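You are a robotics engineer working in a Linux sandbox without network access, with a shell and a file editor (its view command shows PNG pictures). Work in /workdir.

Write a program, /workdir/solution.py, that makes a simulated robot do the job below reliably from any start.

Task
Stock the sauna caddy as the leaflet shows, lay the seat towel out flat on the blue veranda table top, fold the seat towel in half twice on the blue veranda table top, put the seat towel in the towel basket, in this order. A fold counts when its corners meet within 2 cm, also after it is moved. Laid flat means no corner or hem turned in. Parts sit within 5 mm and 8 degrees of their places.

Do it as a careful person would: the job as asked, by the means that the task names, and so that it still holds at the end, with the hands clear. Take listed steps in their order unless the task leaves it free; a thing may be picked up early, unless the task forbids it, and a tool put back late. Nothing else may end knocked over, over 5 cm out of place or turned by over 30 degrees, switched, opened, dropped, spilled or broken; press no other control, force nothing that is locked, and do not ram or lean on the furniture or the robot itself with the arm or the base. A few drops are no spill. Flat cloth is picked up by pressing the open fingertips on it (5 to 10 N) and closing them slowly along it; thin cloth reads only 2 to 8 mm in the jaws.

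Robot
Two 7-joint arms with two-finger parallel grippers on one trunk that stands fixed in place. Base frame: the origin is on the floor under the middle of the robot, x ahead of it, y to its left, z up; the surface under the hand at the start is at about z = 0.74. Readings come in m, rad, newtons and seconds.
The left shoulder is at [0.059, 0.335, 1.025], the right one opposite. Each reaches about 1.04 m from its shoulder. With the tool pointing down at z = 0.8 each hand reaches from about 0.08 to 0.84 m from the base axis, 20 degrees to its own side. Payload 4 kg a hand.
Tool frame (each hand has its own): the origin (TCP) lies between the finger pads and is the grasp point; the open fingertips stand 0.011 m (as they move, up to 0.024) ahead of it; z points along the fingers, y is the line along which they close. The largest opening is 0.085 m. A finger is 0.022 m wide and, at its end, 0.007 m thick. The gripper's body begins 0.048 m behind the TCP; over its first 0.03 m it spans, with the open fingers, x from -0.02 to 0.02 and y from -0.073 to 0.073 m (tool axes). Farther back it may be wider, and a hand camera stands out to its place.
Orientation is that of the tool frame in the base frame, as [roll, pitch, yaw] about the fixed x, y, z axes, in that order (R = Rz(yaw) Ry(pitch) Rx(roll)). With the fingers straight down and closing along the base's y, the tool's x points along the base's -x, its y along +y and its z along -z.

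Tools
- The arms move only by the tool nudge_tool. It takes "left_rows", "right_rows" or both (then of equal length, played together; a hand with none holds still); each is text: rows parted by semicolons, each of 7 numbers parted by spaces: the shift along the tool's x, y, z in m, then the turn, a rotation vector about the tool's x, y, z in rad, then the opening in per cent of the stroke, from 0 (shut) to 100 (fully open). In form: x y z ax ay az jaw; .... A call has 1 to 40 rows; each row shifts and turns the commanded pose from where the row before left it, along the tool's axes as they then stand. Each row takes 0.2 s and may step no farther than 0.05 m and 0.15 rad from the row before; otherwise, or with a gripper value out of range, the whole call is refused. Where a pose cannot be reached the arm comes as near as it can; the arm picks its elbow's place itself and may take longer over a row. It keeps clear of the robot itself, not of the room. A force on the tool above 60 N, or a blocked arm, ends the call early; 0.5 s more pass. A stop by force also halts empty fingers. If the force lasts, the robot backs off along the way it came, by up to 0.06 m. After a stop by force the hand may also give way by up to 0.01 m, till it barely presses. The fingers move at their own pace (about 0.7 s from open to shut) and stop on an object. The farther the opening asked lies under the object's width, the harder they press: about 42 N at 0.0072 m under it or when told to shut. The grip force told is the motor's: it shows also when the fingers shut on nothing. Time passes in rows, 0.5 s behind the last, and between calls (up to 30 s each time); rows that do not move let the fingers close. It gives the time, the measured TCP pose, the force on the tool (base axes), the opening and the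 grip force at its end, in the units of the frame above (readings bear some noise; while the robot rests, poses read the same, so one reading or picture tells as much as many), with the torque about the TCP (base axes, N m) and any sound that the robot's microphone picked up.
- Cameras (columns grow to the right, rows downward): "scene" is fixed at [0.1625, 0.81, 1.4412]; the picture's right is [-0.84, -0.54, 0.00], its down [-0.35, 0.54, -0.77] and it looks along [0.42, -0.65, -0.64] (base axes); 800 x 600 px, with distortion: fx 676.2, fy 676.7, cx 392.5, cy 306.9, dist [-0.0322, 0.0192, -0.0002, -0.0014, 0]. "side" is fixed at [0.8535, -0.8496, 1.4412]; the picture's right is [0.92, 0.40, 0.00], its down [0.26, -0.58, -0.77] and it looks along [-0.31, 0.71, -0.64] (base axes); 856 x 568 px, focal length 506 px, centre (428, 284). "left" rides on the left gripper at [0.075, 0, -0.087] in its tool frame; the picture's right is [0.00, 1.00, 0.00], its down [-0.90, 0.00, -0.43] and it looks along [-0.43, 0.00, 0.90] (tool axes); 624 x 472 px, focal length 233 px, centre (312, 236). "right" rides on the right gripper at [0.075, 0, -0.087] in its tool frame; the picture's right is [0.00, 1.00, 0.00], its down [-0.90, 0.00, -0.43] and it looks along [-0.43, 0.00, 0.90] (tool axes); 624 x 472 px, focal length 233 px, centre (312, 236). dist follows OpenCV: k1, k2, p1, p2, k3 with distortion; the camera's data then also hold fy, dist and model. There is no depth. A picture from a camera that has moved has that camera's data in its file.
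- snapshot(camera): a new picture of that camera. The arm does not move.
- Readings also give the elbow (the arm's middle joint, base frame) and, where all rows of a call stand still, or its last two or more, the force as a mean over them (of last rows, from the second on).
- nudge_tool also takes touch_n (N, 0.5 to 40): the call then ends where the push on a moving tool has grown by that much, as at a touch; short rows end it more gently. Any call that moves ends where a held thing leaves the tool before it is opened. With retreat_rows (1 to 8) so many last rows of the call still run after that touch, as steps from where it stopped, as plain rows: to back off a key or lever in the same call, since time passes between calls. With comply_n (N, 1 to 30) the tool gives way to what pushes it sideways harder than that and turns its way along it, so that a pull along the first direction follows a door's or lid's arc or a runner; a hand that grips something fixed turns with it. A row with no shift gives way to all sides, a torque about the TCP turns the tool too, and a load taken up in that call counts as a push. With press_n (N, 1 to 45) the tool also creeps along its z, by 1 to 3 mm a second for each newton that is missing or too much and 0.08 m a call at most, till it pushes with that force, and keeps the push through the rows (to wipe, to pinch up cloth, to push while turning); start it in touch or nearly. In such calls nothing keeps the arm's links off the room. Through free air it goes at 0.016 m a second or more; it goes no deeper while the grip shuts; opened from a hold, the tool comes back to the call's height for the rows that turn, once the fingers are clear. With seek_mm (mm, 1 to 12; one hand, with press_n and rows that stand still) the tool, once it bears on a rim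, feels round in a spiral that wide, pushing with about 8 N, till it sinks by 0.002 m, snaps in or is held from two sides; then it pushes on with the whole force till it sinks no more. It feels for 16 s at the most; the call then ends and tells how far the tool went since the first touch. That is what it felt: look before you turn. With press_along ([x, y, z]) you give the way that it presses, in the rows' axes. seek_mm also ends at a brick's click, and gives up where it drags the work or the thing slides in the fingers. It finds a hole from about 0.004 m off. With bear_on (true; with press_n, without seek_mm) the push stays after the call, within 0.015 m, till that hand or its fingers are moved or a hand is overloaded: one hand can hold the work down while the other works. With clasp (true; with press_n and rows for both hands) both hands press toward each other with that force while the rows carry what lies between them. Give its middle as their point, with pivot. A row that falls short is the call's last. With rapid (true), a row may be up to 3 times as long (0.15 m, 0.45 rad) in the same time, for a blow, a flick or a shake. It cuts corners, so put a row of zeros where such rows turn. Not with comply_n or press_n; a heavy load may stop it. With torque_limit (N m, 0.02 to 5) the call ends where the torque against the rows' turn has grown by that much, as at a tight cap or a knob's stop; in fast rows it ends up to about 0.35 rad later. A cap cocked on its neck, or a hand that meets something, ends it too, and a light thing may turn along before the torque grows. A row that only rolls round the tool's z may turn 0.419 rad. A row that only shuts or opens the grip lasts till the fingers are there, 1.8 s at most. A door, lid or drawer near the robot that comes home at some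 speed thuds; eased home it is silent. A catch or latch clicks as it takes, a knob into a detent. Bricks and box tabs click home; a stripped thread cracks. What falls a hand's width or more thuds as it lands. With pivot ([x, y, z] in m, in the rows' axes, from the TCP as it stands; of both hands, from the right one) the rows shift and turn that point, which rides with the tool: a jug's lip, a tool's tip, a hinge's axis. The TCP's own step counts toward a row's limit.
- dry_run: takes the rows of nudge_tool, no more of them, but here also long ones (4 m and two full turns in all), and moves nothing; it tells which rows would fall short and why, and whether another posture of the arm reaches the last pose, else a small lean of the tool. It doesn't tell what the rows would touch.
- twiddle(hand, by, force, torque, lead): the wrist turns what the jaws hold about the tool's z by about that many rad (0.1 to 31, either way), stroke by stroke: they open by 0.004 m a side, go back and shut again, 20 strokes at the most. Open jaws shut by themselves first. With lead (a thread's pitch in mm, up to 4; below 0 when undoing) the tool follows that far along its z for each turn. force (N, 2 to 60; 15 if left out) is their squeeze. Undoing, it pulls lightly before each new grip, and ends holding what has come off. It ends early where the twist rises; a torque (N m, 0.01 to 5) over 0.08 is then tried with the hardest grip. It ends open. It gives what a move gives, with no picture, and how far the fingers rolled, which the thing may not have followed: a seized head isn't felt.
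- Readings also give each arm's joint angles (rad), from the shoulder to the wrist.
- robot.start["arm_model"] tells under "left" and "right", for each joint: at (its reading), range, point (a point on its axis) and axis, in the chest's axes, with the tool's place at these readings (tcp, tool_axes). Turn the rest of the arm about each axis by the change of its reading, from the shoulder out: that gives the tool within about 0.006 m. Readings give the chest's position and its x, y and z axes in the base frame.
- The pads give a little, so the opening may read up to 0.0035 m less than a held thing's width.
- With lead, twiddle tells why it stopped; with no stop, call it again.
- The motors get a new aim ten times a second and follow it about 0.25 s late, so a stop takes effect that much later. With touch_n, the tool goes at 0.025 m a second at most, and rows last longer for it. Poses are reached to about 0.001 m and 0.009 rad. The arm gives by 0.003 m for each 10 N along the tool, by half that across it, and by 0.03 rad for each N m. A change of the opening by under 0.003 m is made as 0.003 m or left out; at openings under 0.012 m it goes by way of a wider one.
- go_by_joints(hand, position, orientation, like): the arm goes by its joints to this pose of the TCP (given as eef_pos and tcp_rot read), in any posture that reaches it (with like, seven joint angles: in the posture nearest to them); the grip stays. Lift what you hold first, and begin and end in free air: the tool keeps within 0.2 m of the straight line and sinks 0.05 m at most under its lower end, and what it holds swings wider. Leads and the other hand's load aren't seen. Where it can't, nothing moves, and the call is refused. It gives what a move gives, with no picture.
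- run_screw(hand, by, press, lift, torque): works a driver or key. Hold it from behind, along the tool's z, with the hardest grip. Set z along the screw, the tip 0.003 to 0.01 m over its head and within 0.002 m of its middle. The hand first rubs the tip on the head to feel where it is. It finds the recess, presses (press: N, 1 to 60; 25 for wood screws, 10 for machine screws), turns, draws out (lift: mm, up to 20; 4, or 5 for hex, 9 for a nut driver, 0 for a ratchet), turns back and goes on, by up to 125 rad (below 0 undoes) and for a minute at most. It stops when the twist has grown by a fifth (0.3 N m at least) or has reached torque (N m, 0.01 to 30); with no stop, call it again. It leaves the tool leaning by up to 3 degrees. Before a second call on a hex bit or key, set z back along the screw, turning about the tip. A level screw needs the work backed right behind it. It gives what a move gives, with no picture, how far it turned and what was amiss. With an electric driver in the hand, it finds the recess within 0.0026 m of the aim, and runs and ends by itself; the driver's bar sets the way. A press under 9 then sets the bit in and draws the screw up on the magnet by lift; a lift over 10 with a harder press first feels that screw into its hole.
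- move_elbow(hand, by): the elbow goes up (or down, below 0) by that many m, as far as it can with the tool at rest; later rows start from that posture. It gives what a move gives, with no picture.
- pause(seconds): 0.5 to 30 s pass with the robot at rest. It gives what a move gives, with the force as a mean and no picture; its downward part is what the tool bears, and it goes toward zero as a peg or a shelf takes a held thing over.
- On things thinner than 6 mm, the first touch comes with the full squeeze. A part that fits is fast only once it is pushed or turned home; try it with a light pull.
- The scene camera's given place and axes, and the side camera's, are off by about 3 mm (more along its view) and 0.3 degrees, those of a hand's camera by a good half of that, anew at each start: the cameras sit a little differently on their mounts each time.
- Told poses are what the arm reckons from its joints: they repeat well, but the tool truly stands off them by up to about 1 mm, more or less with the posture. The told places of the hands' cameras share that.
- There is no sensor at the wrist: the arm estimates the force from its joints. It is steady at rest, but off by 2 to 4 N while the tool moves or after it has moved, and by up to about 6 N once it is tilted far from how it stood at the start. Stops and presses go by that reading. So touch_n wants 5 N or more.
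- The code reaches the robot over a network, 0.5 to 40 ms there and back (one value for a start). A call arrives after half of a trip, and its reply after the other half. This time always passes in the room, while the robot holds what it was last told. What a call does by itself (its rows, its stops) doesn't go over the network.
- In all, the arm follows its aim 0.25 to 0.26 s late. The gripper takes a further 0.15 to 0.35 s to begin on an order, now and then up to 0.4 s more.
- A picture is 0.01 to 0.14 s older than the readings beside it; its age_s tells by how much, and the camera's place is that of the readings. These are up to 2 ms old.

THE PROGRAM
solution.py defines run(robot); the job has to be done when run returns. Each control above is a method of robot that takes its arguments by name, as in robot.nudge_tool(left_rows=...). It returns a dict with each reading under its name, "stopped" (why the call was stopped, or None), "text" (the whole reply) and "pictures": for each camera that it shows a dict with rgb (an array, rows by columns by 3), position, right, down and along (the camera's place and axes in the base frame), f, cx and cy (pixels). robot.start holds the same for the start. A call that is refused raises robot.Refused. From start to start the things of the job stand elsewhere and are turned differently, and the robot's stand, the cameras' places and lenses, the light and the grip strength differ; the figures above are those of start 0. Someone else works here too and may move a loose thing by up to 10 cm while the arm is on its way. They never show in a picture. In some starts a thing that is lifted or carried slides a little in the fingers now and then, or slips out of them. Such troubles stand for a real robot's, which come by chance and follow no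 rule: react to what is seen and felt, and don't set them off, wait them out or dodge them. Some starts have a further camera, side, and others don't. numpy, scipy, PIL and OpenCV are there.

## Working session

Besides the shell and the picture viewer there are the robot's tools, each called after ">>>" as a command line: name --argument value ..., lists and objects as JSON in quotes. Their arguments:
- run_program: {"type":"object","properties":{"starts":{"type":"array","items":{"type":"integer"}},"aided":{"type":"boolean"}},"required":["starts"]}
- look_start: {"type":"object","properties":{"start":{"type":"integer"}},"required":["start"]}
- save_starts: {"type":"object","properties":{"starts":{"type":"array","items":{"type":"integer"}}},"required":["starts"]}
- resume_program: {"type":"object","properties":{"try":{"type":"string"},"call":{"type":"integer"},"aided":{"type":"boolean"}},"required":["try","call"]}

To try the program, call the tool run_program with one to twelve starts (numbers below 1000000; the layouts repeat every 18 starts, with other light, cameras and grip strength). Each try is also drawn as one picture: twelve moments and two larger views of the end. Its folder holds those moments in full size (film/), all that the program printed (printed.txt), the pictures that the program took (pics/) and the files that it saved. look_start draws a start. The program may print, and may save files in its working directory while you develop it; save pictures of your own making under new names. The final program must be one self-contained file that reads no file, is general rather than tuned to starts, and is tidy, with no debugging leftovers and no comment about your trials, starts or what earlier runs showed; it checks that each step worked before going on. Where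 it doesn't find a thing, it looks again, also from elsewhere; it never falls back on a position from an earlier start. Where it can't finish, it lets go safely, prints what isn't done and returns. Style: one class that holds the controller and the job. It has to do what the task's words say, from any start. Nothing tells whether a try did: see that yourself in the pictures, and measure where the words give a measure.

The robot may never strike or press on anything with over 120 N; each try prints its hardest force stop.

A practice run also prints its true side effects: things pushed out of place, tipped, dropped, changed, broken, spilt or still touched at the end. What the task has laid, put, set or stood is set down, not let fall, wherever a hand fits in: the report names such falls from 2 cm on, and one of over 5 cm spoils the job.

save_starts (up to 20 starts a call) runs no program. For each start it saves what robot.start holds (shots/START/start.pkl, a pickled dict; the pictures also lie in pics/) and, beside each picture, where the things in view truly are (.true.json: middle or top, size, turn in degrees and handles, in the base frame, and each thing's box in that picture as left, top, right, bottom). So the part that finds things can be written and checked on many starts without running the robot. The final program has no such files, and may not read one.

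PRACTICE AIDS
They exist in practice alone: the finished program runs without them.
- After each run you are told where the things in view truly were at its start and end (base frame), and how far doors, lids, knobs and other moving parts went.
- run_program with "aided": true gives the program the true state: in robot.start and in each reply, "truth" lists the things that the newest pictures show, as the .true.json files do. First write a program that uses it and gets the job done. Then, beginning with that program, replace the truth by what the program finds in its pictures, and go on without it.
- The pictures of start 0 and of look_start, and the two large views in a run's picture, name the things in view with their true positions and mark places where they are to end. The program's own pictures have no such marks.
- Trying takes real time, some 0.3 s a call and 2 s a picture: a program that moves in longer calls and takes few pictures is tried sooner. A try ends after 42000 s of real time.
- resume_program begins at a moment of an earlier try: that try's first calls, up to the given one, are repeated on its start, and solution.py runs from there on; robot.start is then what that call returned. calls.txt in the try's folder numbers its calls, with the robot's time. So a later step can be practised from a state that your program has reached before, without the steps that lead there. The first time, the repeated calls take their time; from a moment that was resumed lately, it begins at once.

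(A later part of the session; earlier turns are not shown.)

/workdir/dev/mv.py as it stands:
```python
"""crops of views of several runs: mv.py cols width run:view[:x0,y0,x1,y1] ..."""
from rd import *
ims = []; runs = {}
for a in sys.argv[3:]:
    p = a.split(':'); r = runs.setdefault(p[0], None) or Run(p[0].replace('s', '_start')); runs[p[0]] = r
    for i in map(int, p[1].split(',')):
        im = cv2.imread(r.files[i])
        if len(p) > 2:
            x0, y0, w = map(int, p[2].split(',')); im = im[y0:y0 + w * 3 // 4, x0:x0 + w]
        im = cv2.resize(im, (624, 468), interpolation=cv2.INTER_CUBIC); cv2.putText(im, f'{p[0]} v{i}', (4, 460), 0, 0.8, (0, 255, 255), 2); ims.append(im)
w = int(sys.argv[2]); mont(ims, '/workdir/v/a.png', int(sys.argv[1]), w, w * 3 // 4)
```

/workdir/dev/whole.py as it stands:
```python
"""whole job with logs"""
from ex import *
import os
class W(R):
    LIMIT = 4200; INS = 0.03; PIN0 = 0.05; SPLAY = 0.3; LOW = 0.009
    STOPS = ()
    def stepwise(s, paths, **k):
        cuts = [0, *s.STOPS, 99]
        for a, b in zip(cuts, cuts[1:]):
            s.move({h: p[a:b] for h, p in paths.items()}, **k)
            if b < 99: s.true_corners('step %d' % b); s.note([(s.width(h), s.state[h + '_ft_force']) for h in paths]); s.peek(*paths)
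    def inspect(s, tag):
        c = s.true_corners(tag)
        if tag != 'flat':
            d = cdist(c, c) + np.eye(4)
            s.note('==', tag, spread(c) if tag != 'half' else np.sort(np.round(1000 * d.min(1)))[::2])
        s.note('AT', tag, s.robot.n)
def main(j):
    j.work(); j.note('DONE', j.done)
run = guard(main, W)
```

View /workdir/v/a.png

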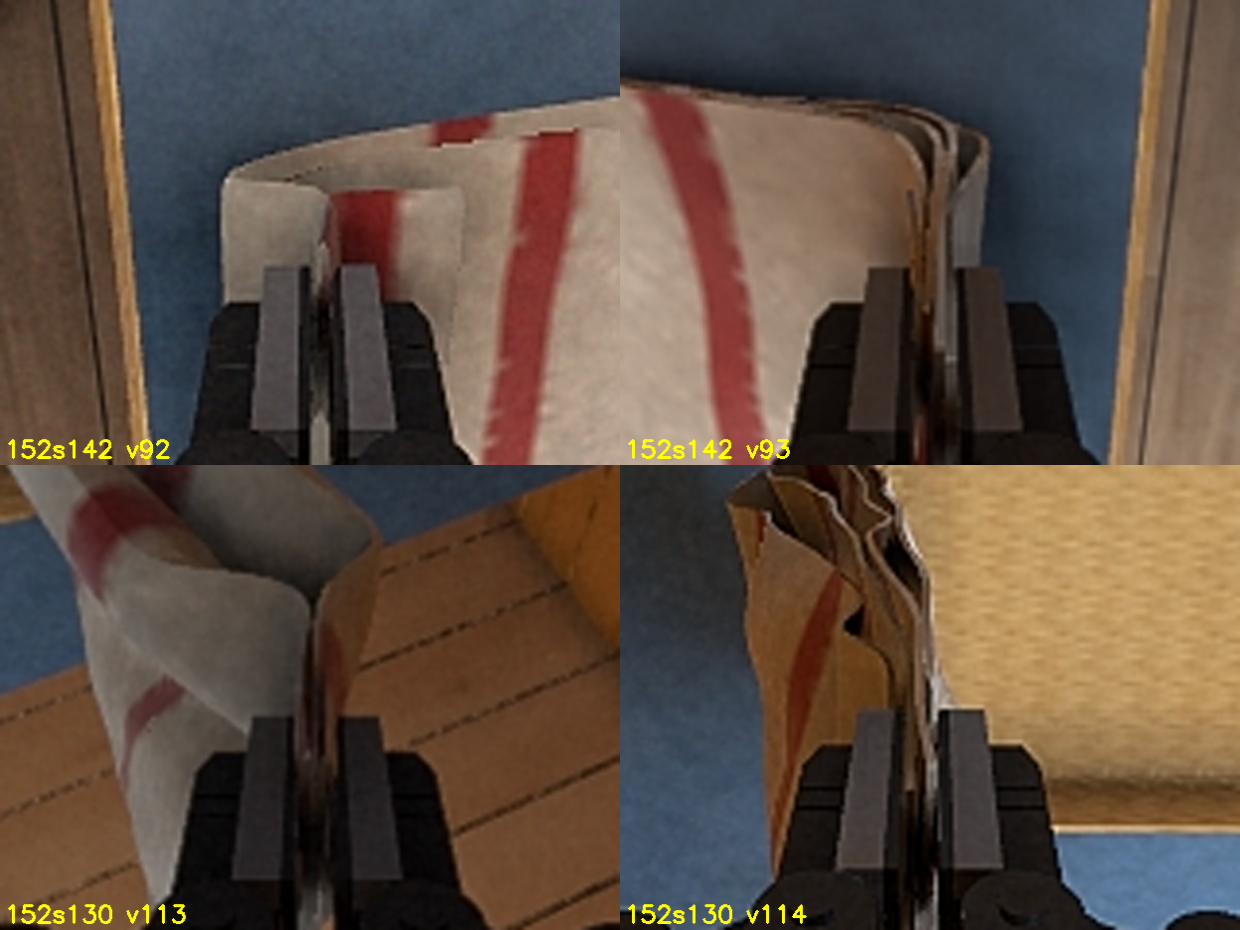

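```bash
cd /workdir; for n in 117 130 138 141 149; do echo "--- $n"; grep -n -A3 "^SCOOP" dev/core_$n.py | cut -c1-220; grep -E "^(LIP|OVERHANG)" dev/core_$n.py; done; cat dev/j2.py; cat dev/variants.txt; cat dev/lips.py; ls runs | tail -80 | tr '\n' ' '; nproc
```

```text
--- 117
LIP = 0.018  # how much of a hem stands between the fingers once it is turned up
--- 130
71:SCOOP = np.array([(-12, 14, 60, 0), (-5, 2, 85, 320), (1, -18, 85, 320), (4, -18, 85, 320), (5.5, -13, 85, 320), (7, -8, 85, 320),
72-                  (8.5, -3, 85, 320), (10, 2, 85, 320), *np.linspace((12, 7, 78, 320), (21, 8, 0, 320), 12), (21, 8, 0, 320)]) / 1000
73-UNSCOOP = np.array([(12, 8, 30, 320), (0, 8, 30, 200), (-12, 8, 30, 150), (-12, 14, 60, 0)]) / 1000
74-# The ways of a held edge, in lengths of the cloth that hangs from it. A swing: how far before the crease, how high, and
LIP = 0.021  # how much of a hem stands between the fingers once it is turned up
OVERHANG = 0.013  # how far an edge stands out over the table's to be scooped
--- 138
72:SCOOP = np.array([(-12, 14, 60, 0), (-5, 2, 85, 320), (1, -18, 85, 320), *np.linspace((4, -18, 85, 320), (10, 2, 85, 320), 5),
73-                  (12, 6, 78, 320), (14, 9, 71, 320), *np.linspace((16, 12, 64, 320), (31, 20, 0, 320), 10), (31, 20, 0, 320)]) / 1000
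74-UNSCOOP = np.array([(21, 8, 0, 320), (12, 8, 30, 320), (0, 8, 30, 200), (-12, 8, 30, 150), (-12, 14, 60, 0)]) / 1000
75-# The ways of a held edge, in lengths of the cloth that hangs from it. A swing: how far before the crease, and how high.
LIP = 0.021  # how much of a hem stands between the fingers once it is turned up
OVERHANG = 0.013  # how far an edge stands out over the table's to be scooped
--- 141
73:SCOOP = np.array([(-12, 14, 60, 0), (-5, 2, 85, 320), (1, -18, 85, 320), *np.linspace((4, -18, 85, 320), (10, 2, 85, 320), 5),
74-                  (12, 6, 78, 320), (14, 9, 71, 320), *np.linspace((16, 12, 64, 320), (31, 20, 0, 320), 10), (31, 20, 0, 320)]) / 1000
75-UNSCOOP = np.array([(21, 8, 0, 320), (12, 8, 30, 320), (0, 8, 30, 200), (-12, 8, 30, 150), (-12, 14, 60, 0)]) / 1000
76-# The ways of a held edge, in lengths of the cloth that hangs from it. Up and down in a fold: how far past the crease, and how high.
LIP = 0.021  # how much of a hem stands between the fingers once it is turned up
OVERHANG = 0.013  # how far an edge stands out over the table's to be scooped
--- 149
74:SCOOP = np.array([(-12, 8, 60, 0), (-12, 18, 60, 0), (-13, 4, 85, 1), (-14, -18, 85, 1), *np.linspace((-6, -18, 85, 1), (10, 2, 85, 1), 6),
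75-                  (12, 6, 78, 1), (14, 9, 71, 1), *np.linspace((16, 12, 64, 1), (31, 20, 0, 1), 10), (31, 20, 0, 1)]) / (1000, 1000, 1000, 1)
76-UNSCOOP = np.array([(21, 8, 0, 1), (12, 8, 30, 1), (0, 8, 30, 0.6), (-12, 8, 30, 0.4), (-12, 14, 60, 0)]) / (1000, 1000, 1000, 1)
77-# The ways of a held edge, in lengths of the cloth that hangs from it. Up and down in a fold: how far past the crease, and how high.
LIP = 0.021  # how much of a hem stands between the fingers once it is turned up
OVERHANG = 0.013  # how far an edge stands out over the table's to be scooped
"""steps from a resumed state"""
from whole import *
def main(j):
    k = counter(); v = VARIANTS[k % len(VARIANTS)]
    j.restore(v['FROM']); j.__dict__.update(v); j.note('VAR', v); corners = None
    for step in v['DO'].split():
        if corners is None and step != 'flat':
            j.park(*SIDE); cloth = j.see_towel(j.site)
            corners = j.lies_as(cloth, dict(again=HALF, stow=QUARTER).get(step, TOWEL), 0.06, 0.06)
        if step in ('flip', 'far', 'near', 'side'): j.spread(cloth, 0, step); corners = None
        if step == 'smooth': j.smooth(cloth, corners, 0.0); corners = None
        if step == 'look': corners = None
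        if step in ('flat', 'once', 'again'):
            corners = j.lay_flat() if step == 'flat' else getattr(j, 'fold_' + step)(corners)
            if corners is None: return
        if step == 'stow': j.note('STOWED', j.stow(corners))
VARIANTS = eval(open('/workdir/dev/variants.txt').read())
run = guard(main, W)
[dict(SLANT=.32,BIAS=.008),dict(SLANT=.47,BIAS=.008),dict(SLANT=.47,BIAS=-.005),dict(SLANT=.32,BIAS=-.005)]
"""overhang before and lip after each first scoop"""
import sys, glob, re, json, numpy as np
for kind in ('fold 1', 'fold 2', 'stow'):
  for a in sys.argv[1:]:
    out = []
    for d in sorted(glob.glob(f'/workdir/runs/{a}_*')):
        log = open(d + '/log.txt').read(); m = re.findall(r'front ([\d.]+)', log)
        if not m: continue
        f = 1000 * float(m[-1])
        for part in log.split('STEP ' + kind)[1:]:
            part = part.split('STEP')[0]
            p, s, w = re.search(r'C pulled (\[.*\])', part), re.search(r'C scooped (\[.*\])', part), re.search(r'\] scooped (\[.*\])', part)
            if not s: continue
            p, s = np.array(json.loads(p[1])), np.array(json.loads(s[1])); k = p[:, 0] < f + 60
            o = np.argsort(-p[k, 1] if kind == 'fold 1' else -p[k, 2])
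            out.append((f, f'{d.split("start")[1]}:' + '/'.join(f'{f - x:.0f},{z}>{t - 20}' for (x, _, z), t in zip(p[k][o], s[k][o][:, 2])) + ' ' + ','.join(f'{1000 * x:.1f}' for x in json.loads(w[1]))))
    print(kind, a)
    for f0 in (225, 275, 325, 375): print('  ', f0, ' | '.join(t for f, t in out if abs(f - f0) < 10))
115_start58 116_start48 117_start58 118_start0 119_start56 120_start58 121_start58 122_start58 123_start58 124_start58 125_start58 126_start58 127_start72 127_start73 127_start74 127_start75 127_start77 127_start78 127_start80 127_start81 127_start83 127_start84 127_start87 127_start88 128_start58 129_start58 130_start58 131_start74 132_start83 133_start58 134_start58 135_start58 136_start58 137_start58 138_start58 139_start58 140_start58 141_start101 141_start105 141_start106 141_start107 141_start90 141_start92 141_start93 141_start95 141_start98 141_start99 142_start58 143_start58 144_start58 145_start58 146_start58 147_start58 148_start58 149_start58 150_start0 150_start101 150_start105 150_start109 150_start114 150_start118 150_start121 150_start122 150_start4 150_start92 150_start93 150_start99 151_start2 152_start126 152_start128 152_start129 152_start130 152_start132 152_start133 152_start136 152_start138 152_start140 152_start141 152_start142 152_start143 2
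```

```bash
cd /workdir; for n in 133 134 135 136 137 138 139 140 142 143 144 145 146 147 148 149; do echo "--- $n $(wc -l < runs/${n}_start58/log.txt)"; grep -E "VAR" runs/${n}_start58/log.txt | head -3 | cut -c1-260; done; ls -t dev/*.py | head -50 | tr '\n' ' '; python3 dev/lips.py 150 152
```

```text
--- 133 27
[0 v-1 t442 r0] VAR D
--- 134 27
[0 v-1 t442 r0] VAR H
--- 135 26
[0 v-1 t442 r0] VAR K
--- 136 13
[0 v-1 t477 r0] VAR 134_start58 [['right'], ['left']] [(0, 0, 22), (6, 1, 22), (12, 2, 22), (18, 4, 22), (25, 7, 22), (28, 30, 22)]
--- 137 32
--- 138 93
[0 v-1 t356 r0] VAR {'FROM': '113_start58', 'DO': 'flat once again stow'}
--- 139 29
--- 140 84
[0 v-1 t356 r0] VAR {'FROM': '113_start58', 'DO': 'flat once again stow'}
--- 142 13
[0 v-1 t442 r0] VAR {'SLANT': 0.32, 'BIAS': 0.006}
--- 143 17
[0 v-1 t442 r0] VAR {'SLANT': 0.47, 'BIAS': 0.006}
--- 144 17
[0 v-1 t442 r0] VAR {'SLANT': 0.32, 'BIAS': 0.011}
--- 145 13
[0 v-1 t442 r0] VAR {'SLANT': 0.47, 'BIAS': 0.011}
--- 146 13
[0 v-1 t442 r0] VAR {'SLANT': 0.47, 'BIAS': -0.005}
--- 147 17
[0 v-1 t442 r0] VAR {'SLANT': 0.32, 'BIAS': 0.008}
--- 148 13
[0 v-1 t442 r0] VAR {'SLANT': 0.47, 'BIAS': 0.008}
--- 149 13
[0 v-1 t442 r0] VAR {'SLANT': 0.47, 'BIAS': -0.005}
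dev/core_152.py dev/once.py dev/core.py dev/e_.py dev/flip.py dev/lips.py dev/ft.py dev/forced.py dev/st_.py dev/neat3.py dev/core_149.py dev/neat2.py dev/neat1.py dev/sq.py dev/mv.py dev/ly.py dev/core_141.py dev/sv.py dev/core_138.py dev/t.py dev/stp2.py dev/cz.py dev/stp.py dev/cr.py dev/lv.py dev/up.py dev/core_130.py dev/lf.py dev/sl.py dev/sc.py dev/fs.py dev/sp.py dev/pk.py dev/whole.py dev/e1.py dev/rm.py dev/core_117.py dev/dr.py dev/pt.py dev/core_113.py dev/built.py dev/build.py dev/story.py dev/edl.py dev/j2.py dev/core_103.py dev/sw.py dev/core_100.py dev/by.py dev/ps.py fold 1 150
   225 114:12,6>22/6,13>17 2.0,2.0 | 114:11,2>6/9,7>20 1.6,2.0 | 114:3,11>-2/10,5>13 2.0,2.0 | 92:-17,0>-20/10,1>17 0.0,2.2 | 92:11,0>-20/9,0>-20 85.3,85.3 | 92:9,1>19/13,0>16 1.4,2.2 | 92:11,-2>14/11,-2>5 1.4,11.5
   275 101:11,0>16/14,-1>15 1.6,1.6 | 101:8,4>17/2,18>-1 1.6,2.0 | 101:8,11>20/0,18>-4 1.6,1.6 | 118:14,0>25/11,-2>6 1.6,1.6 | 118:11,2>14/6,0>13 0.7,1.6 | 118:15,8>5/3,0>14 0.0,1.6 | 121:10,0>14/8,10>17 1.7,1.7 | 121:11,-2>26/10,3>-20 2.0,0.0 | 122:13,0>11/13,-5>14 1.6,2.0 | 122:12,5>18/8,-1>15 1.6,2.0 | 122:5,0>14/12,0>12 0.0,1.6 | 122:11,-1>23/12,4>25 1.6,2.0 | 4:14,-3>17/16,-5>24 1.5,1.5 | 4:6,15>-16/12,2>23 1.2,2.7 | 93:10,0>21/10,8>10 1.6,1.9 | 93:13,0>20/11,2>6 1.9,1.6 | 93:11,18>8/12,10>11 0.0,1.9
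   325 109:9,0>15/8,0>19 1.5,1.5 | 109:12,-1>10/11,1>17 1.5,2.1 | 109:11,0>11/9,-2>19 1.5,1.5 | 99:11,0>19/11,4>15 1.6,1.6 | 99:15,1>23/12,-2>17 1.6,1.6
   375 0:13,-1>13/12,2>21 1.5,1.9 | 0:13,-2>15/11,-3>18 1.5,1.5 | 105:10,-1>20/9,15>18 1.9,1.7 | 105:16,0>11/19,1>23 1.7,1.9
fold 1 152
   225 128:13,0>23/16,-1>21 1.6,1.6 | 132:12,2>17/11,4>15 8.1,1.6 | 133:14,-2>17/15,-6>17 1.5,1.5 | 138:10,-13>25/13,-3>27 2.1,8.4 | 142:14,0>15/14,0>25 1.9,1.9
   275 129:10,0>20/11,0>16 2.0,2.0 | 130:13,-6>33/14,12>10 1.9,1.9 | 136:9,0>12/3,14>6 0.9,2.0 | 140:13,0>23/8,14>13 1.5,1.5 | 143:11,0>22/13,-4>8 1.7,1.7
   325 
   375 126:10,-2>19/8,0>17 2.0,2.0 | 141:9,10>10/11,-1>18 2.1,2.1
fold 2 150
   225 114:16,-4>19/16,-4>21 2.4,2.7 | 114:12,5>12/11,4>24 2.7,2.4 | 114:1,2>5/15,1>17 2.7,2.7 | 92:14,2>26/15,0>16 2.9,2.5 | 92:12,19>2/9,0>8 2.2,2.5
   275 101:16,3>11/17,0>11 2.4,2.4 | 101:11,1>14/15,-2>15 2.4,2.4 | 101:16,4>1/13,-5>7 1.2,2.4 | 121:17,10>18/15,0>16 2.3,2.3 | 4:18,6>-1/20,5>8 1.5,2.4
   325 109:15,2>8/16,0>8 2.4,2.4 | 109:10,2>19/11,-2>14 2.4,2.4 | 109:15,12>15/8,12>10 2.4,2.7 | 99:16,4>10/21,0>13 2.4,2.4 | 99:16,6>13/16,0>14 2.4,2.4
   375 0:17,2>17/12,0>11 2.5,2.5 | 0:18,10>21/16,3>14 2.8,2.5 | 105:17,11>14/17,0>15 2.4,2.4 | 105:19,5>22/13,0>13 2.4,6.5
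fold 2 152
   225 128:20,1>27/13,0>18 2.7,2.4 | 132:3,8>11/16,-5>17 2.3,2.3 | 133:18,8>22/13,5>16 2.4,2.4 | 138:9,11>5/13,-10>8 2.4,2.4 | 142:18,2>15/15,0>12 2.3,2.3
   275 129:13,18>14/18,-2>17 2.4,2.4 | 130:2,17>6/19,-3>14 2.7,2.7 | 140:15,5>21/12,4>13 2.5,2.5 | 143:20,-1>16/17,-6>13 2.3,2.3
   325 
   375 126:19,7>13/14,0>10 2.3,2.9 | 141:19,5>20/7,0>9 2.4,2.4
stow 150
   225 114:17,8>32/21,2>32/14,-9>29/14,-11>26 4.4,5.6 | 114:12,7>23/24,5>28/13,4>15/16,-3>13 4.0,4.4 | 114:16,8>27/8,7>16/15,4>15/14,-6>15 4.4,5.6 | 92:16,5>29/24,3>32/18,1>22/15,0>19 5.8,4.3 | 92:8,24>33/13,12>20/15,7>26/19,1>18 4.3,4.0
   275 101:16,7>21/17,5>20/19,3>19/22,-1>18 4.0,4.0 | 101:14,18>20/15,15>21/5,1>8/18,0>15 4.0,5.2 | 101:-8,26>5/15,23>28/4,1>3/15,0>15 8.0,4.4 | 121:17,9>24/20,1>22/19,0>21/17,-1>16 9.9,4.1
   325 109:21,9>26/23,8>25/16,5>14/19,5>19 3.9,3.9 | 109:14,16>11/25,7>25/15,3>15/10,0>9 3.9,4.5 | 109:12,9>24/10,7>13/16,1>14/26,-6>13 3.9,4.8 | 99:27,8>34/25,5>29/17,4>19/12,3>13 4.0,4.0 | 99:21,15>29/26,6>27/20,4>20/19,-1>15 4.0,4.8
   375 0:12,10>18/21,0>21/16,-1>14/17,-3>13 3.1,4.3 | 0:8,8>16/8,4>7/18,4>20/11,-3>7 4.0,4.0 | 105:20,11>21/19,1>15/23,-1>21/21,-4>14 4.1,4.1
stow 152
   225 128:13,7>21/25,6>26/18,3>16/18,1>15 4.0,4.0 | 132:21,7>41/19,5>36/22,-5>12/18,-6>3 4.0,6.0 | 133:10,7>5/17,3>15/19,3>16/22,-1>16 4.1,3.6 | 138:18,5>31/14,-1>6/21,-2>24/15,-2>25 3.8,4.6 | 142:16,9>-4/24,8>6/19,6>27/25,2>25 2.3,5.3
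   275 129:16,8>22/16,2>21/20,-1>21/17,-4>16 5.2,4.4 | 130:18,9>2/16,3>21/22,-2>22/15,-7>-5 6.5,4.3 | 140:7,6>27/19,2>22/16,0>21/12,-14>4 4.0,4.5 | 143:10,11>19/17,4>22/22,2>22/19,0>18 4.1,4.1
   325 
   375 126:10,12>8/18,2>17/20,1>17/19,0>15 3.2,7.5 | 141:6,8>15/22,3>25/19,2>19/17,0>11 5.1,4.5
```

```bash
cd /workdir; for n in 142 143 144 145 146 147 148 149; do stat -c "%w %y %n" runs/${n}_start58/log.txt | cut -c12-19,47-55,72-; tail -1 runs/${n}_start58/log.txt | cut -c1-100; done; cat dev/sq.py; cat dev/res.py | head -60
```

```text
09:22:28 09:23:12 runs/142_start58/log.txt
[11 v0 t470 r44] C scooped [[277, 69, 57], [676, 83, 6], [680, 80, 2], [289, 65, 22]] 0.798
09:23:56 09:25:07 runs/143_start58/log.txt
[21 v2 t478 r71] C chewed [[281, 74, 41], [673, 87, 6], [676, 84, 1], [291, 54, 25]] 0.782
09:25:42 09:26:53 runs/144_start58/log.txt
[21 v2 t476 r71] C chewed [[254, 67, -19], [668, 82, 6], [672, 78, 1], [255, 61, -18]] 0.776
09:27:24 09:28:12 runs/145_start58/log.txt
[11 v0 t471 r48] C scooped [[284, 82, 0], [674, 85, 6], [678, 81, 1], [249, 60, -6]] 0.779
09:28:45 09:29:32 runs/146_start58/log.txt
[11 v0 t469 r47] C scooped [[279, 80, 40], [691, 83, 6], [694, 80, 2], [284, 74, 29]] 0.782
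09:30:47 09:32:09 runs/147_start58/log.txt
[21 v2 t478 r82] C chewed [[283, 69, 50], [677, 83, 6], [681, 79, 1], [287, 59, 38]] 0.791
09:32:45 09:33:36 runs/148_start58/log.txt
[11 v0 t472 r51] C scooped [[274, 70, 50], [679, 79, 6], [682, 76, 1], [289, 55, 20]] 0.791
09:34:10 09:35:05 runs/149_start58/log.txt
[11 v0 t472 r54] C scooped [[281, 84, 36], [692, 81, 6], [696, 77, 1], [285, 77, 27]] 0.781
"""scoop scan from a turned half"""
from whole import *
def main(j):
    v = VARIANTS[counter() % len(VARIANTS)]
    j.restore('113_start58'); j.__dict__.update(v); j.note('VAR', v)
    corners = j.lies_as(j.map_towel(j.look('left')), HALF, 0.035, 0.035)
    j.peek = lambda *a: 0
    j.scoop(squared(corners, 1, HALF) + (v['BIAS'], 0), 2)
    j.look('left'); j.look('right')
    if max(map(j.width, SIDE)) > 0.006:
        for k in range(2):
            h = j.hold
            j.carry(shifted(h, (-0.008, 0), 0.0), gap=0.024, rest=2); j.carry(shifted(h, (0.0, 0), -0.004), gap=0.0, rest=4); j.carry(h)
            j.note('chewed', [j.width(h) for h in SIDE]); j.true_corners('chewed')
        j.look('left'); j.look('right')
VARIANTS = eval(open('/workdir/dev/variants.txt').read())
run = guard(main, W)
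"""set a job up for a resumed try"""
from devjob import *
import re
class R(Dev):
    DEPTH=0.002; INSET=0.012; GAP=0.04; ROUNDS=6; FOLD_GAP=0.04
    def restore(s, run):
        log = open(f'/workdir/runs/{run}/log.txt').read(); f = lambda t: np.array(t.split(), float)
        m = re.findall(r'calibrated \[(.*?)\] \S+ \[(.*?)\]', log)[-1]
        s.caddy = f(m[0]); s.mount['left'] = f(m[1]) / 1000
        s.leaflet = f(re.findall(r'leaflet \[(.*?)\]', log)[-1]); s.basket = f(re.findall(r'basket \[(.*?)\]', log)[-1])
        s.front = float(re.findall(r'front ([\d.]+)', log)[-1]); s.site = f(re.findall(r'site \[(.*?)\]', log)[-1])
        s.stocked = list(PARTS)
        s.note('calibrated', s.caddy, 1, s.mount['left'] * 1000); s.note('leaflet', s.leaflet); s.note('front', s.front, 'basket', s.basket); s.note('site', s.site); s.note('STOCKED')
        for h in SIDE:
            s.goal[h] = s.goal[h]._replace(yaw=s.wrist_yaw(h, s.goal[h], s.goal[h].yaw)[0])
    def truth(s):
        return (s.things('seat towel') or [None])[0]
    def tell(s, tag):
        t = s.truth()
        if t: s.note('T', tag, 'open', t['lies_open'], 'top', t['top_z'], t['own_corners'])
    def true_corners(s, tag=None):
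        s.robot.snapshot(camera='scene')
        c = np.array(s.truth()['own_corners'])
        if tag: s.note('C', tag, np.round((c - (0, 0, 0.741)) * 1000).astype(int).tolist(), s.truth()['top_z'])
        return c
    def peek(s, *hands):
        for h in hands: s.look(h)
    def side(s, place, way=(0.0, 1.0), hand='right', lean=0.55, lift=0.05):
        way = np.array(way); old = s.goal[hand]
        yaw = s.wrist_yaw(hand, place, bearing(way))[0]
        s.go(hand, s.leaning(hand, place, 0.13, yaw, STROKE), s.leaning(hand, place, lift, yaw, STROKE, lean * way), rest=2); s.look(hand)
        s.go(hand, s.leaning(hand, place, 0.13, yaw, STROKE))
    def scene(s):
        s.robot.snapshot(camera='scene')
def guard(fn, cls=R):
    def run(robot):
        j = cls(robot)
        try: fn(j)
        except Exception: j.note(traceback.format_exc())
        finally: j.save()
    return run
```

```bash
cd /workdir; args=""; for s in 126 130 133 140 141 143; do v=$(awk '/STEP stow/{p=1} p' runs/152_start$s/log.txt | grep -m1 "scooped \[0" | sed 's/.* v\([0-9]*\) .*/\1/'); args="$args 152s$s:$((v+1)),$((v+2)):232,190,160"; done; python3 dev/mv.py 4 380 $args && echo $args
```

```text
152s126:120,121:232,190,160 152s130:111,112:232,190,160 152s133:82,83:232,190,160 152s140:108,109:232,190,160 152s141:85,86:232,190,160 152s143:99,100:232,190,160
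```

View /workdir/v/a.png

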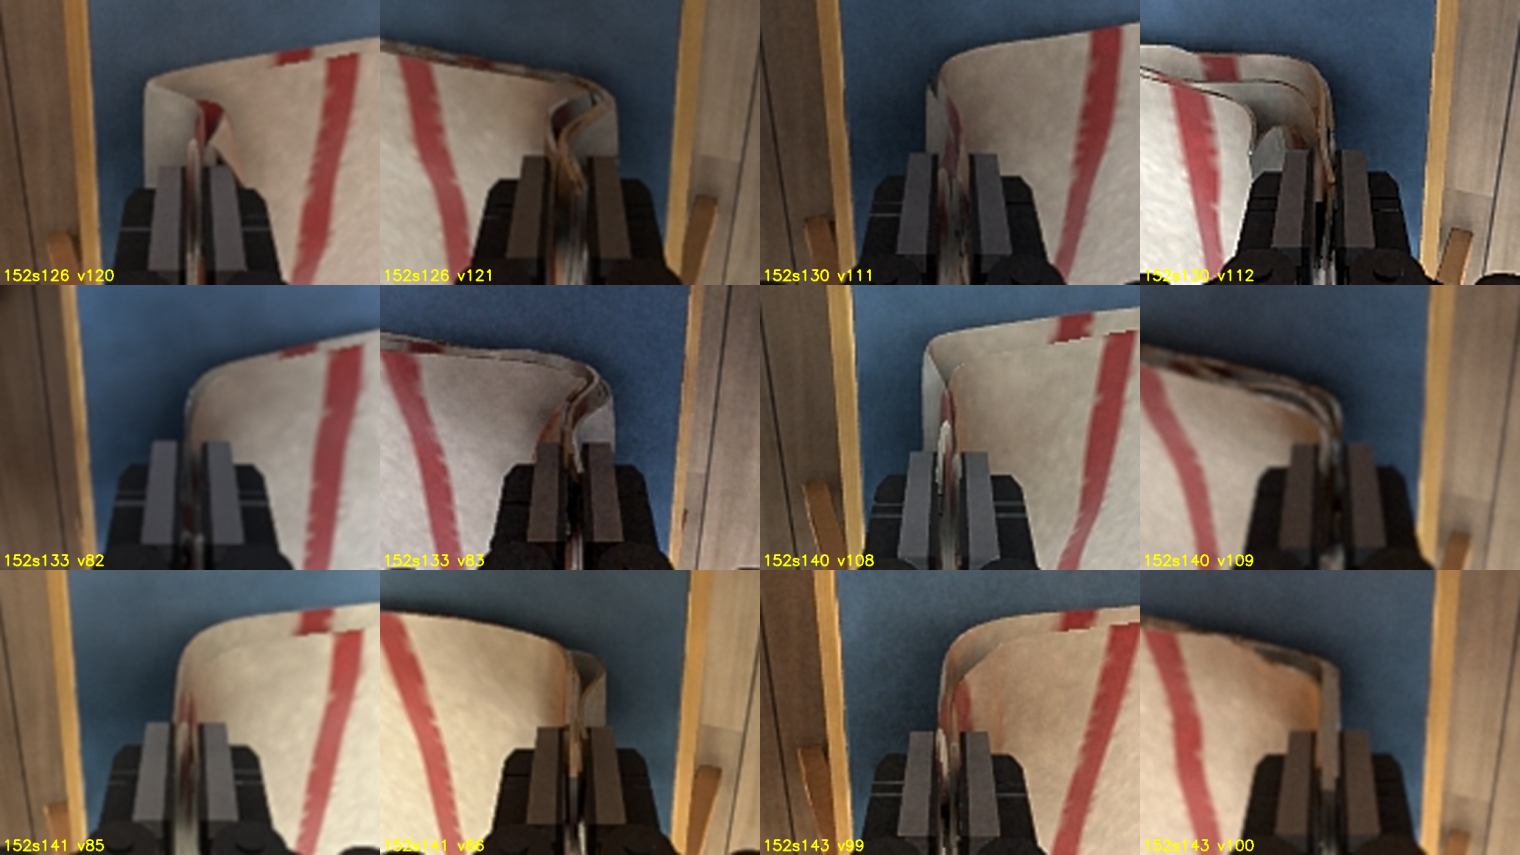

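```bash
cd /workdir; args=""; for s in 130 132 136 138; do v=$(awk '/STEP fold 1/{p=1} p' runs/152_start$s/log.txt | grep -m1 "scooped \[0" | sed 's/.* v\([0-9]*\) .*/\1/'); args="$args 152s$s:$((v-1)),$((v)):192,170,240 152s$s:$((v+1)),$((v+2)):212,190,200"; done; python3 dev/mv.py 4 380 $args && echo $args
```

```text
152s130:84,85:192,170,240 152s130:86,87:212,190,200 152s132:76,77:192,170,240 152s132:78,79:212,190,200 152s136:68,69:192,170,240 152s136:70,71:212,190,200 152s138:59,60:192,170,240 152s138:61,62:212,190,200
```

View /workdir/v/a.png

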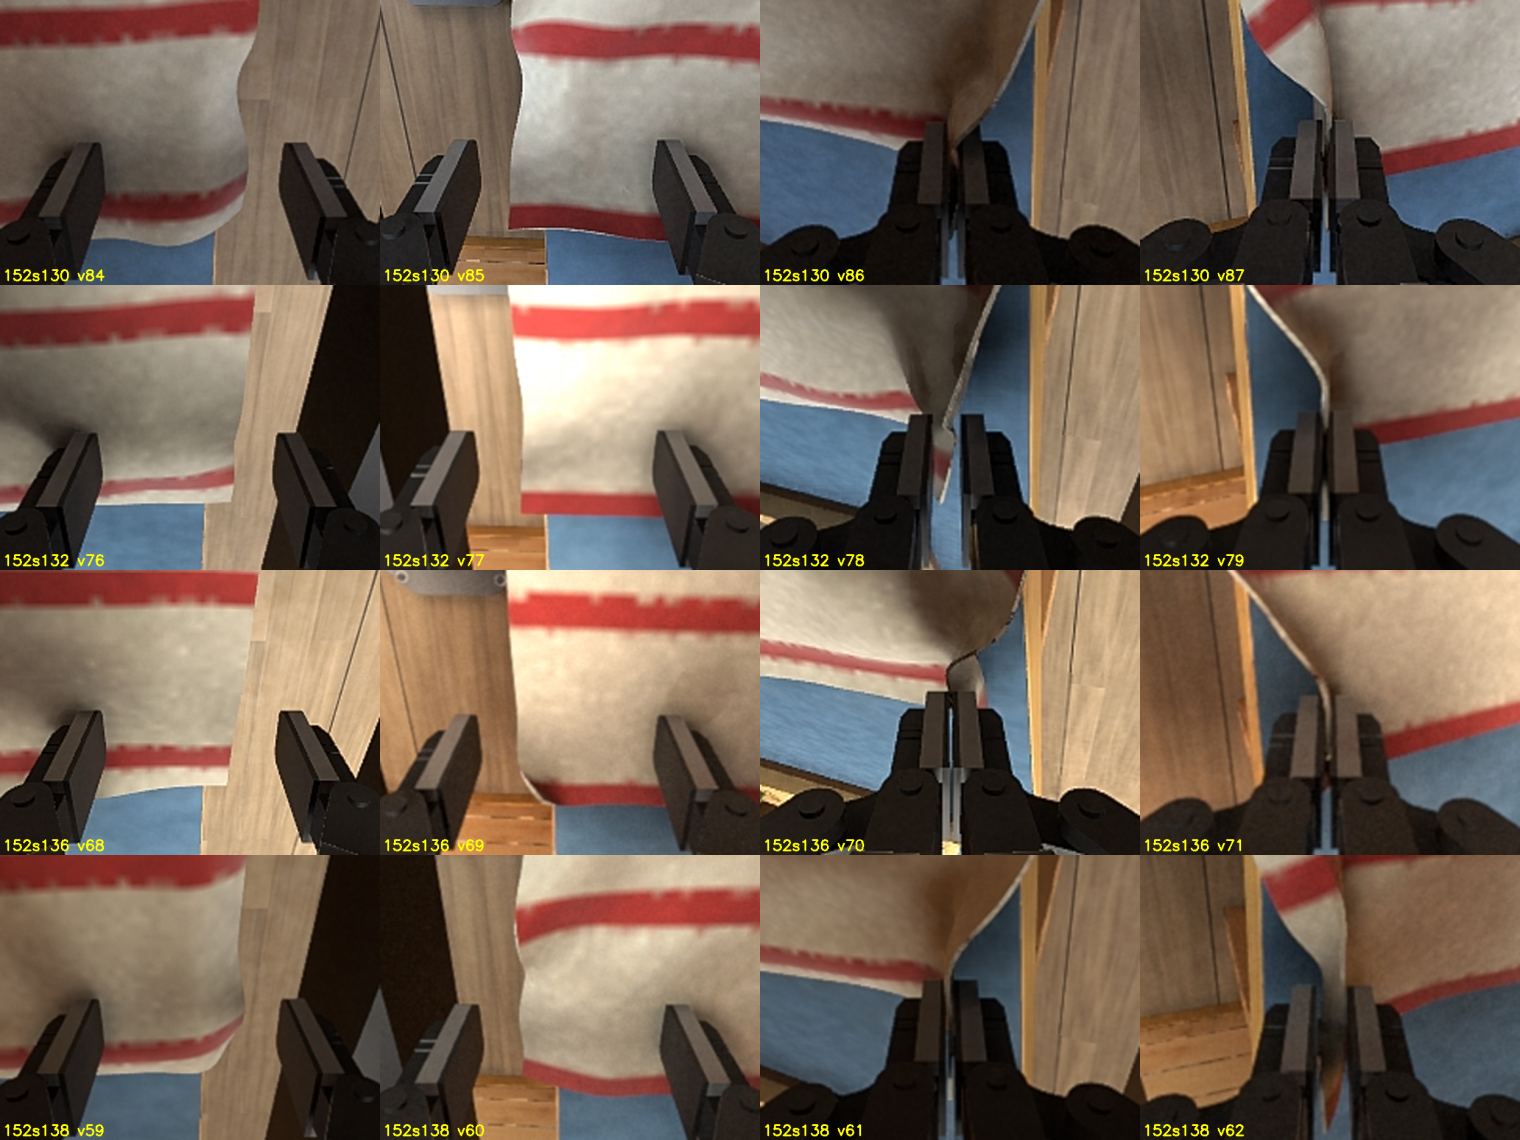

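```bash
cd /workdir; cat > dev/f2b.py <<'E'
"""fold-2 landing against what was measured"""
import sys, glob, re, json, numpy as np
rows = []
for a in sys.argv[1:]:
    for d in sorted(glob.glob(f'/workdir/runs/{a}_*')):
        log = open(d + '/log.txt').read()
        for part in log.split('STEP fold 2')[1:]:
            part = part.split('STEP fold 1')[0]
            C = lambda tag, k=0: (lambda m: np.array(json.loads(m[k]), float) if m else None)(re.findall(r'C %s (\[.*\])' % tag, part))
            p, s, q, m, st, dn = C('pulled'), C('scooped'), C('quarter'), C('moved'), C('stowed'), C('down')
            if q is None: continue
            top = p[:, 0] < p[:, 0].mean()
            raws = re.findall(r'raw \[(.*?)\]', part); free = re.findall(r'free \[(.*?)\]', part)[-1].split()[0]
            lean = re.search(r'lean (\S+)', part)[1]
            f = lambda c, sg: '   -      ' if c is None else f'{sg * (c[top, 0].mean() - c[~top, 0].mean()):5.1f} {sg * (c[top, 1].mean() - c[~top, 1].mean()):5.1f}'
            print(d[-12:], 'raw', [r.split() for r in raws][-1], len(raws), 'free', free, 'lip', s[top, 2] - 20, 'lean', lean, '| q', f(q, 1), '| m', f(m, -1), '| s', f(st, -1))
E
python3 dev/f2b.py 141 150 152
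```

```text
Traceback (most recent call last):
  File "/workdir/dev/f2b.py", line 16, in <module>
    print(d[-12:], 'raw', [r.split() for r in raws][-1], len(raws), 'free', free, 'lip', s[top, 2] - 20, 'lean', lean, '| q', f(q, 1), '| m', f(m, -1), '| s', f(st, -1))
                          ~~~~~~~~~~~~~~~~~~~~~~~~~^^^^
IndexError: list index out of range
```

```bash
cd /workdir; python3 dev/f2b.py 150 152
```

```text
s/150_start0 raw ['-3.', '-4.'] 1 free 184. lip [11. 17.] lean 1.0 | q  -0.5  -6.5 | m  -0.0  -6.5 | s -49.0  -6.5
s/150_start0 raw ['2.5', '-3.'] 1 free 184. lip [21. 14.] lean 1.0 | q  -5.0   5.0 | m  -4.5   4.5 | s   7.5   6.0
150_start101 raw ['-2.', '-4.'] 1 free 184. lip [11. 11.] lean 0.0 | q  -5.0 -10.0 | m  -3.0 -11.0 | s  -7.0  -8.5
150_start101 raw ['-2.', '0.5'] 1 free 184. lip [14. 15.] lean 0.0 | q   2.5  -3.5 | m   3.0  -5.0 | s  -5.0  -0.0
150_start101 raw ['-3.', '-3.5'] 1 free 174. lip [1. 7.] lean 1.0 | q  -5.5  10.0 | m  -4.5  10.0 | s   7.5  14.0
150_start105 raw ['-4.5', '-4.'] 1 free 184. lip [15. 14.] lean 0.75 | q   1.0  -5.5 | m   1.0  -7.0 | s  -1.0  -9.0
150_start105 raw ['6.', '-3.5'] 2 free 149. lip [22. 13.] lean 1.0 | q -15.5  17.0 | m -16.5  14.5 | s    -      
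150_start109 raw ['-0.', '-2.'] 2 free 199. lip [8. 8.] lean 1.0 | q   4.0  -1.5 | m   4.0  -1.5 | s  -1.0  -2.5
150_start109 raw ['-7.', '-3.5'] 2 free 197. lip [14. 19.] lean 1.0 | q   6.5  -7.0 | m   7.0  -6.5 | s  -2.0  -8.0
150_start109 raw ['-2.5', '-3.'] 2 free 194. lip [15. 10.] lean 1.0 | q   8.0  -0.5 | m   7.5  -1.5 | s   2.0  -1.5
150_start114 raw ['0.5', '-4.'] 1 free 184. lip [19. 21.] lean 1.0 | q   0.0 -10.5 | m   1.0 -10.0 | s  -1.5  -9.5
150_start114 raw ['-3.', '-2.'] 2 free 193. lip [24. 12.] lean 0.75 | q   2.5  -1.0 | m   2.5  -2.0 | s   3.0  -3.5
150_start114 raw ['-1.', '-3.'] 1 free 184. lip [ 5. 17.] lean 1.0 | q  -3.5 -14.5 | m  -3.0 -15.0 | s  -1.5 -14.5
150_start121 raw ['-3.5', '2.'] 1 free 184. lip [16. 18.] lean 1.0 | q   0.5  -8.5 | m   1.5  -9.5 | s  -2.5 -10.5
s/150_start4 raw ['-0.', '-3.5'] 2 free 159. lip [-1.  8.] lean 1.0 | q -23.5  -8.0 | m -18.0 -10.0 | s    -      
/150_start92 raw ['-3.', '-7.'] 1 free 184. lip [26. 16.] lean 0.5 | q   4.5  -9.5 | m   4.5  -9.0 | s   1.0 -12.0
/150_start92 raw ['-3.', '-4.'] 2 free 194. lip [2. 8.] lean 0.25 | q  -4.0 -16.0 | m  -1.5 -17.5 | s    -      
/150_start99 raw ['-1.', '-2.'] 2 free 201. lip [13. 10.] lean 1.0 | q  10.0  -1.5 | m  11.5  -2.0 | s  -3.0  -3.0
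/150_start99 raw ['-2.', '-2.'] 2 free 197. lip [14. 13.] lean 1.0 | q   3.5  -1.5 | m   4.0  -1.5 | s  -0.5  -1.0
152_start126 raw ['2.5', '-2.'] 1 free 184. lip [10. 13.] lean 1.0 | q  -8.0   5.0 | m  -7.5   3.0 | s -12.0   1.5
152_start128 raw ['-2.', '-8.'] 1 free 184. lip [27. 18.] lean 0.5 | q   1.5   5.0 | m   1.0   5.0 | s  -2.5   4.0
152_start129 raw ['3.', '1.5'] 1 free 184. lip [17. 14.] lean 1.0 | q  -3.0  -0.5 | m  -3.5  -0.5 | s  -7.5  -0.0
152_start130 raw ['-0.', '1.'] 1 free 184. lip [14.  6.] lean 1.0 | q  -2.5  -7.5 | m  -3.0  -7.5 | s -10.5  -4.0
152_start132 raw ['4.5', '-1.'] 1 free 184. lip [17. 11.] lean 0.75 | q  -0.5  -3.0 | m  -1.5  -3.5 | s   4.0  -3.5
152_start133 raw ['2.', '-3.'] 1 free 184. lip [22. 16.] lean 1.0 | q  -5.0   3.0 | m  -6.0   2.5 | s -13.0   3.5
152_start138 raw ['0.', '1.'] 2 free 197. lip [8. 5.] lean 0.75 | q   0.0   7.0 | m  -1.0   7.5 | s  -3.5   8.5
152_start140 raw ['5.', '3.'] 1 free 184. lip [21. 13.] lean 1.0 | q  -6.5   6.5 | m  -6.5   6.5 | s  -4.5   2.5
152_start141 raw ['4.', '-6.'] 1 free 184. lip [20.  9.] lean 0.25 | q  -3.5   7.5 | m  -4.0   7.5 | s  -6.5   7.5
152_start142 raw ['3.', '-1.'] 1 free 184. lip [15. 12.] lean 0.0 | q  -0.5   0.0 | m  -1.5  -0.5 | s    -      
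152_start143 raw ['0.', '-3.'] 1 free 184. lip [13. 16.] lean 1.0 | q  -7.5   2.0 | m  -7.0   1.0 | s  -7.5  -0.5
```

```bash
cd /workdir; cat > dev/f1b.py <<'E'
"""fold-1 landing against what was measured"""
import sys, glob, re, json, numpy as np
for a in sys.argv[1:]:
    for d in sorted(glob.glob(f'/workdir/runs/{a}_*')):
        log = open(d + '/log.txt').read()
        for n, part in enumerate(log.split('STEP fold 1')[1:]):
            C = lambda tag, k=0: (lambda m: np.array(json.loads(m[k]), float) if len(m) > k else None)(re.findall(r'C %s (\[.*\])' % tag, part))
            p, s, h, q, st = C('pulled'), C('scooped'), C('half'), C('quarter'), C('stowed')
            if h is None or n: continue
            near = sorted(np.argsort(p[:, 0])[:2], key=lambda i: -p[i, 1]); far = sorted(np.argsort(p[:, 0])[2:], key=lambda i: -p[i, 1])
            one = part.split('STEP')[0]
            raws = re.findall(r'raw \[(.*?)\]', one); free = re.findall(r'free \[(.*?)\]', one)[-1]
            lean = re.search(r'lean (\S+)', one)[1]
            print(d[-12:], 'raw', [[float(x) for x in r.split()] for r in raws], 'free', free, 'lip', s[near, 2] - 20, 'lean', lean, '| L', h[near[0]] - h[far[0]], 'R', h[near[1]] - h[far[1]])
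E
python3 dev/f1b.py 150 152; grep -n "BULGE =" dev/core_149.py
```

```text
s/150_start0 raw [[3.5, 0.5]] free 145. 146. lip [13. 21.] lean 1.0 | L [-8.  6.  3.] R [2. 0. 2.]
150_start101 raw [[-0.0, 1.0]] free 146. 145. lip [16. 15.] lean 1.0 | L [2. 0. 2.] R [ 1.  2. 10.]
150_start105 raw [[-0.0, -2.5]] free 147. 146. lip [20. 18.] lean 1.0 | L [-2.  0. 11.] R [-1.  1.  8.]
150_start109 raw [[2.0, 3.5]] free 146. 146. lip [15. 19.] lean 1.0 | L [-2. -2.  2.] R [-3. -6.  2.]
150_start114 raw [[0.5, 12.5], [-12.5, 1.0], [-9.0, 2.5]] free 133. 158. lip [22. 17.] lean 1.0 | L [7. 1. 1.] R [0. 0. 2.]
150_start121 raw [[-3.0, 0.5]] free 146. 144. lip [14. 17.] lean 1.0 | L [-7.  3.  6.] R [-4. -2.  1.]
s/150_start4 raw [[0.0, 1.5]] free 145. 144. lip [17. 24.] lean 1.0 | L [ 2. -2.  1.] R [ 2. -2.  2.]
/150_start99 raw [[-0.5, 1.5]] free 144. 147. lip [19. 15.] lean 1.0 | L [-1. -6.  6.] R [-3. -6.  1.]
152_start126 raw [[-2.5, 3.0]] free 146. 144. lip [19. 17.] lean 1.0 | L [ 1.  6. 11.] R [ 0. -1.  2.]
152_start128 raw [[0.5, -1.5]] free 145. 144. lip [23. 21.] lean 1.0 | L [-4.  7.  0.] R [ 3. -1.  2.]
152_start129 raw [[2.5, -0.5]] free 144. 147. lip [20. 16.] lean 1.0 | L [-7. -6. 16.] R [ 2. -5.  6.]
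152_start130 raw [[1.5, -0.5]] free 145. 145. lip [33. 10.] lean 1.0 | L [ 11. -16.  15.] R [ 0. -8.  3.]
152_start132 raw [[15.5, 2.5], [4.5, 0.5]] free 158. 149. lip [17. 15.] lean 1.0 | L [  2. -12.   8.] R [ 3. -6.  1.]
152_start133 raw [[-11.5, 0.5], [0.5, 2.5]] free 134. 143. lip [17. 17.] lean 1.0 | L [2. 2. 3.] R [-3.  2.  6.]
152_start138 raw [[5.5, 3.5]] free 144. 143. lip [25. 27.] lean 1.0 | L [ 3. -9. 10.] R [  3. -13.   3.]
152_start140 raw [[0.0, 1.5]] free 146. 145. lip [23. 13.] lean 1.0 | L [-3.  2.  1.] R [4. 5. 1.]
152_start141 raw [[3.0, -0.5]] free 144. 147. lip [10. 18.] lean 1.0 | L [2. 5. 7.] R [ 2. -2.  2.]
152_start142 raw [[1.5, -0.5]] free 145. 146. lip [15. 25.] lean 1.0 | L [0. 1. 2.] R [3. 7. 4.]
152_start143 raw [[2.5, 2.5]] free 144. 146. lip [22.  8.] lean 1.0 | L [-4.  2.  2.] R [ 0. -2.  6.]
70:BULGE = {1: 0.002, 2: 0.0065}  # how far the crease of so many layers stands out behind the sheet's middle
```

```bash
cd /workdir; for d in runs/13[0-9]_* runs/140_* runs/142_*; do echo "$(stat -c '%w' $d | cut -c12-19) $(stat -c '%w' $d/log.txt | cut -c12-19) $(stat -c '%y' $d/log.txt | cut -c12-19) $d $(head -1 $d/calls.txt | cut -c1-80)"; done; sed -n '270,273p;364,367p' runs/152_start142/calls.txt | cut -c1-150
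```

```text
06:45:09 06:45:10 06:52:54 runs/130_start58 1 0.8 s nudge_tool
06:58:53 06:59:37 07:01:34 runs/131_start74 1 1.9 s go_by_joints
07:02:20 07:03:49 07:05:41 runs/132_start83 1 1.3 s nudge_tool
07:06:42 07:08:58 07:11:09 runs/133_start58 1 0.8 s nudge_tool
07:11:34 07:11:35 07:13:49 runs/134_start58 1 0.8 s nudge_tool
07:14:13 07:14:14 07:16:12 runs/135_start58 1 0.8 s nudge_tool
07:16:56 07:18:22 07:19:19 runs/136_start58 1 0.8 s nudge_tool
07:24:31 07:24:32 07:26:54 runs/137_start58 1 0.8 s nudge_tool
07:30:32 07:30:33 07:38:04 runs/138_start58 1 0.8 s nudge_tool
07:39:57 07:39:58 07:42:18 runs/139_start58 1 0.8 s nudge_tool
07:43:24 07:43:25 07:52:01 runs/140_start58 1 0.8 s nudge_tool
09:22:27 09:22:28 09:23:12 runs/142_start58 1 0.8 s nudge_tool
270 506.0 s nudge_tool
271 506.0 s snapshot
272 506.3 s snapshot
273 509.2 s nudge_tool
364 662.4 s nudge_tool
365 662.4 s snapshot
366 662.6 s snapshot
367 665.7 s nudge_tool
```

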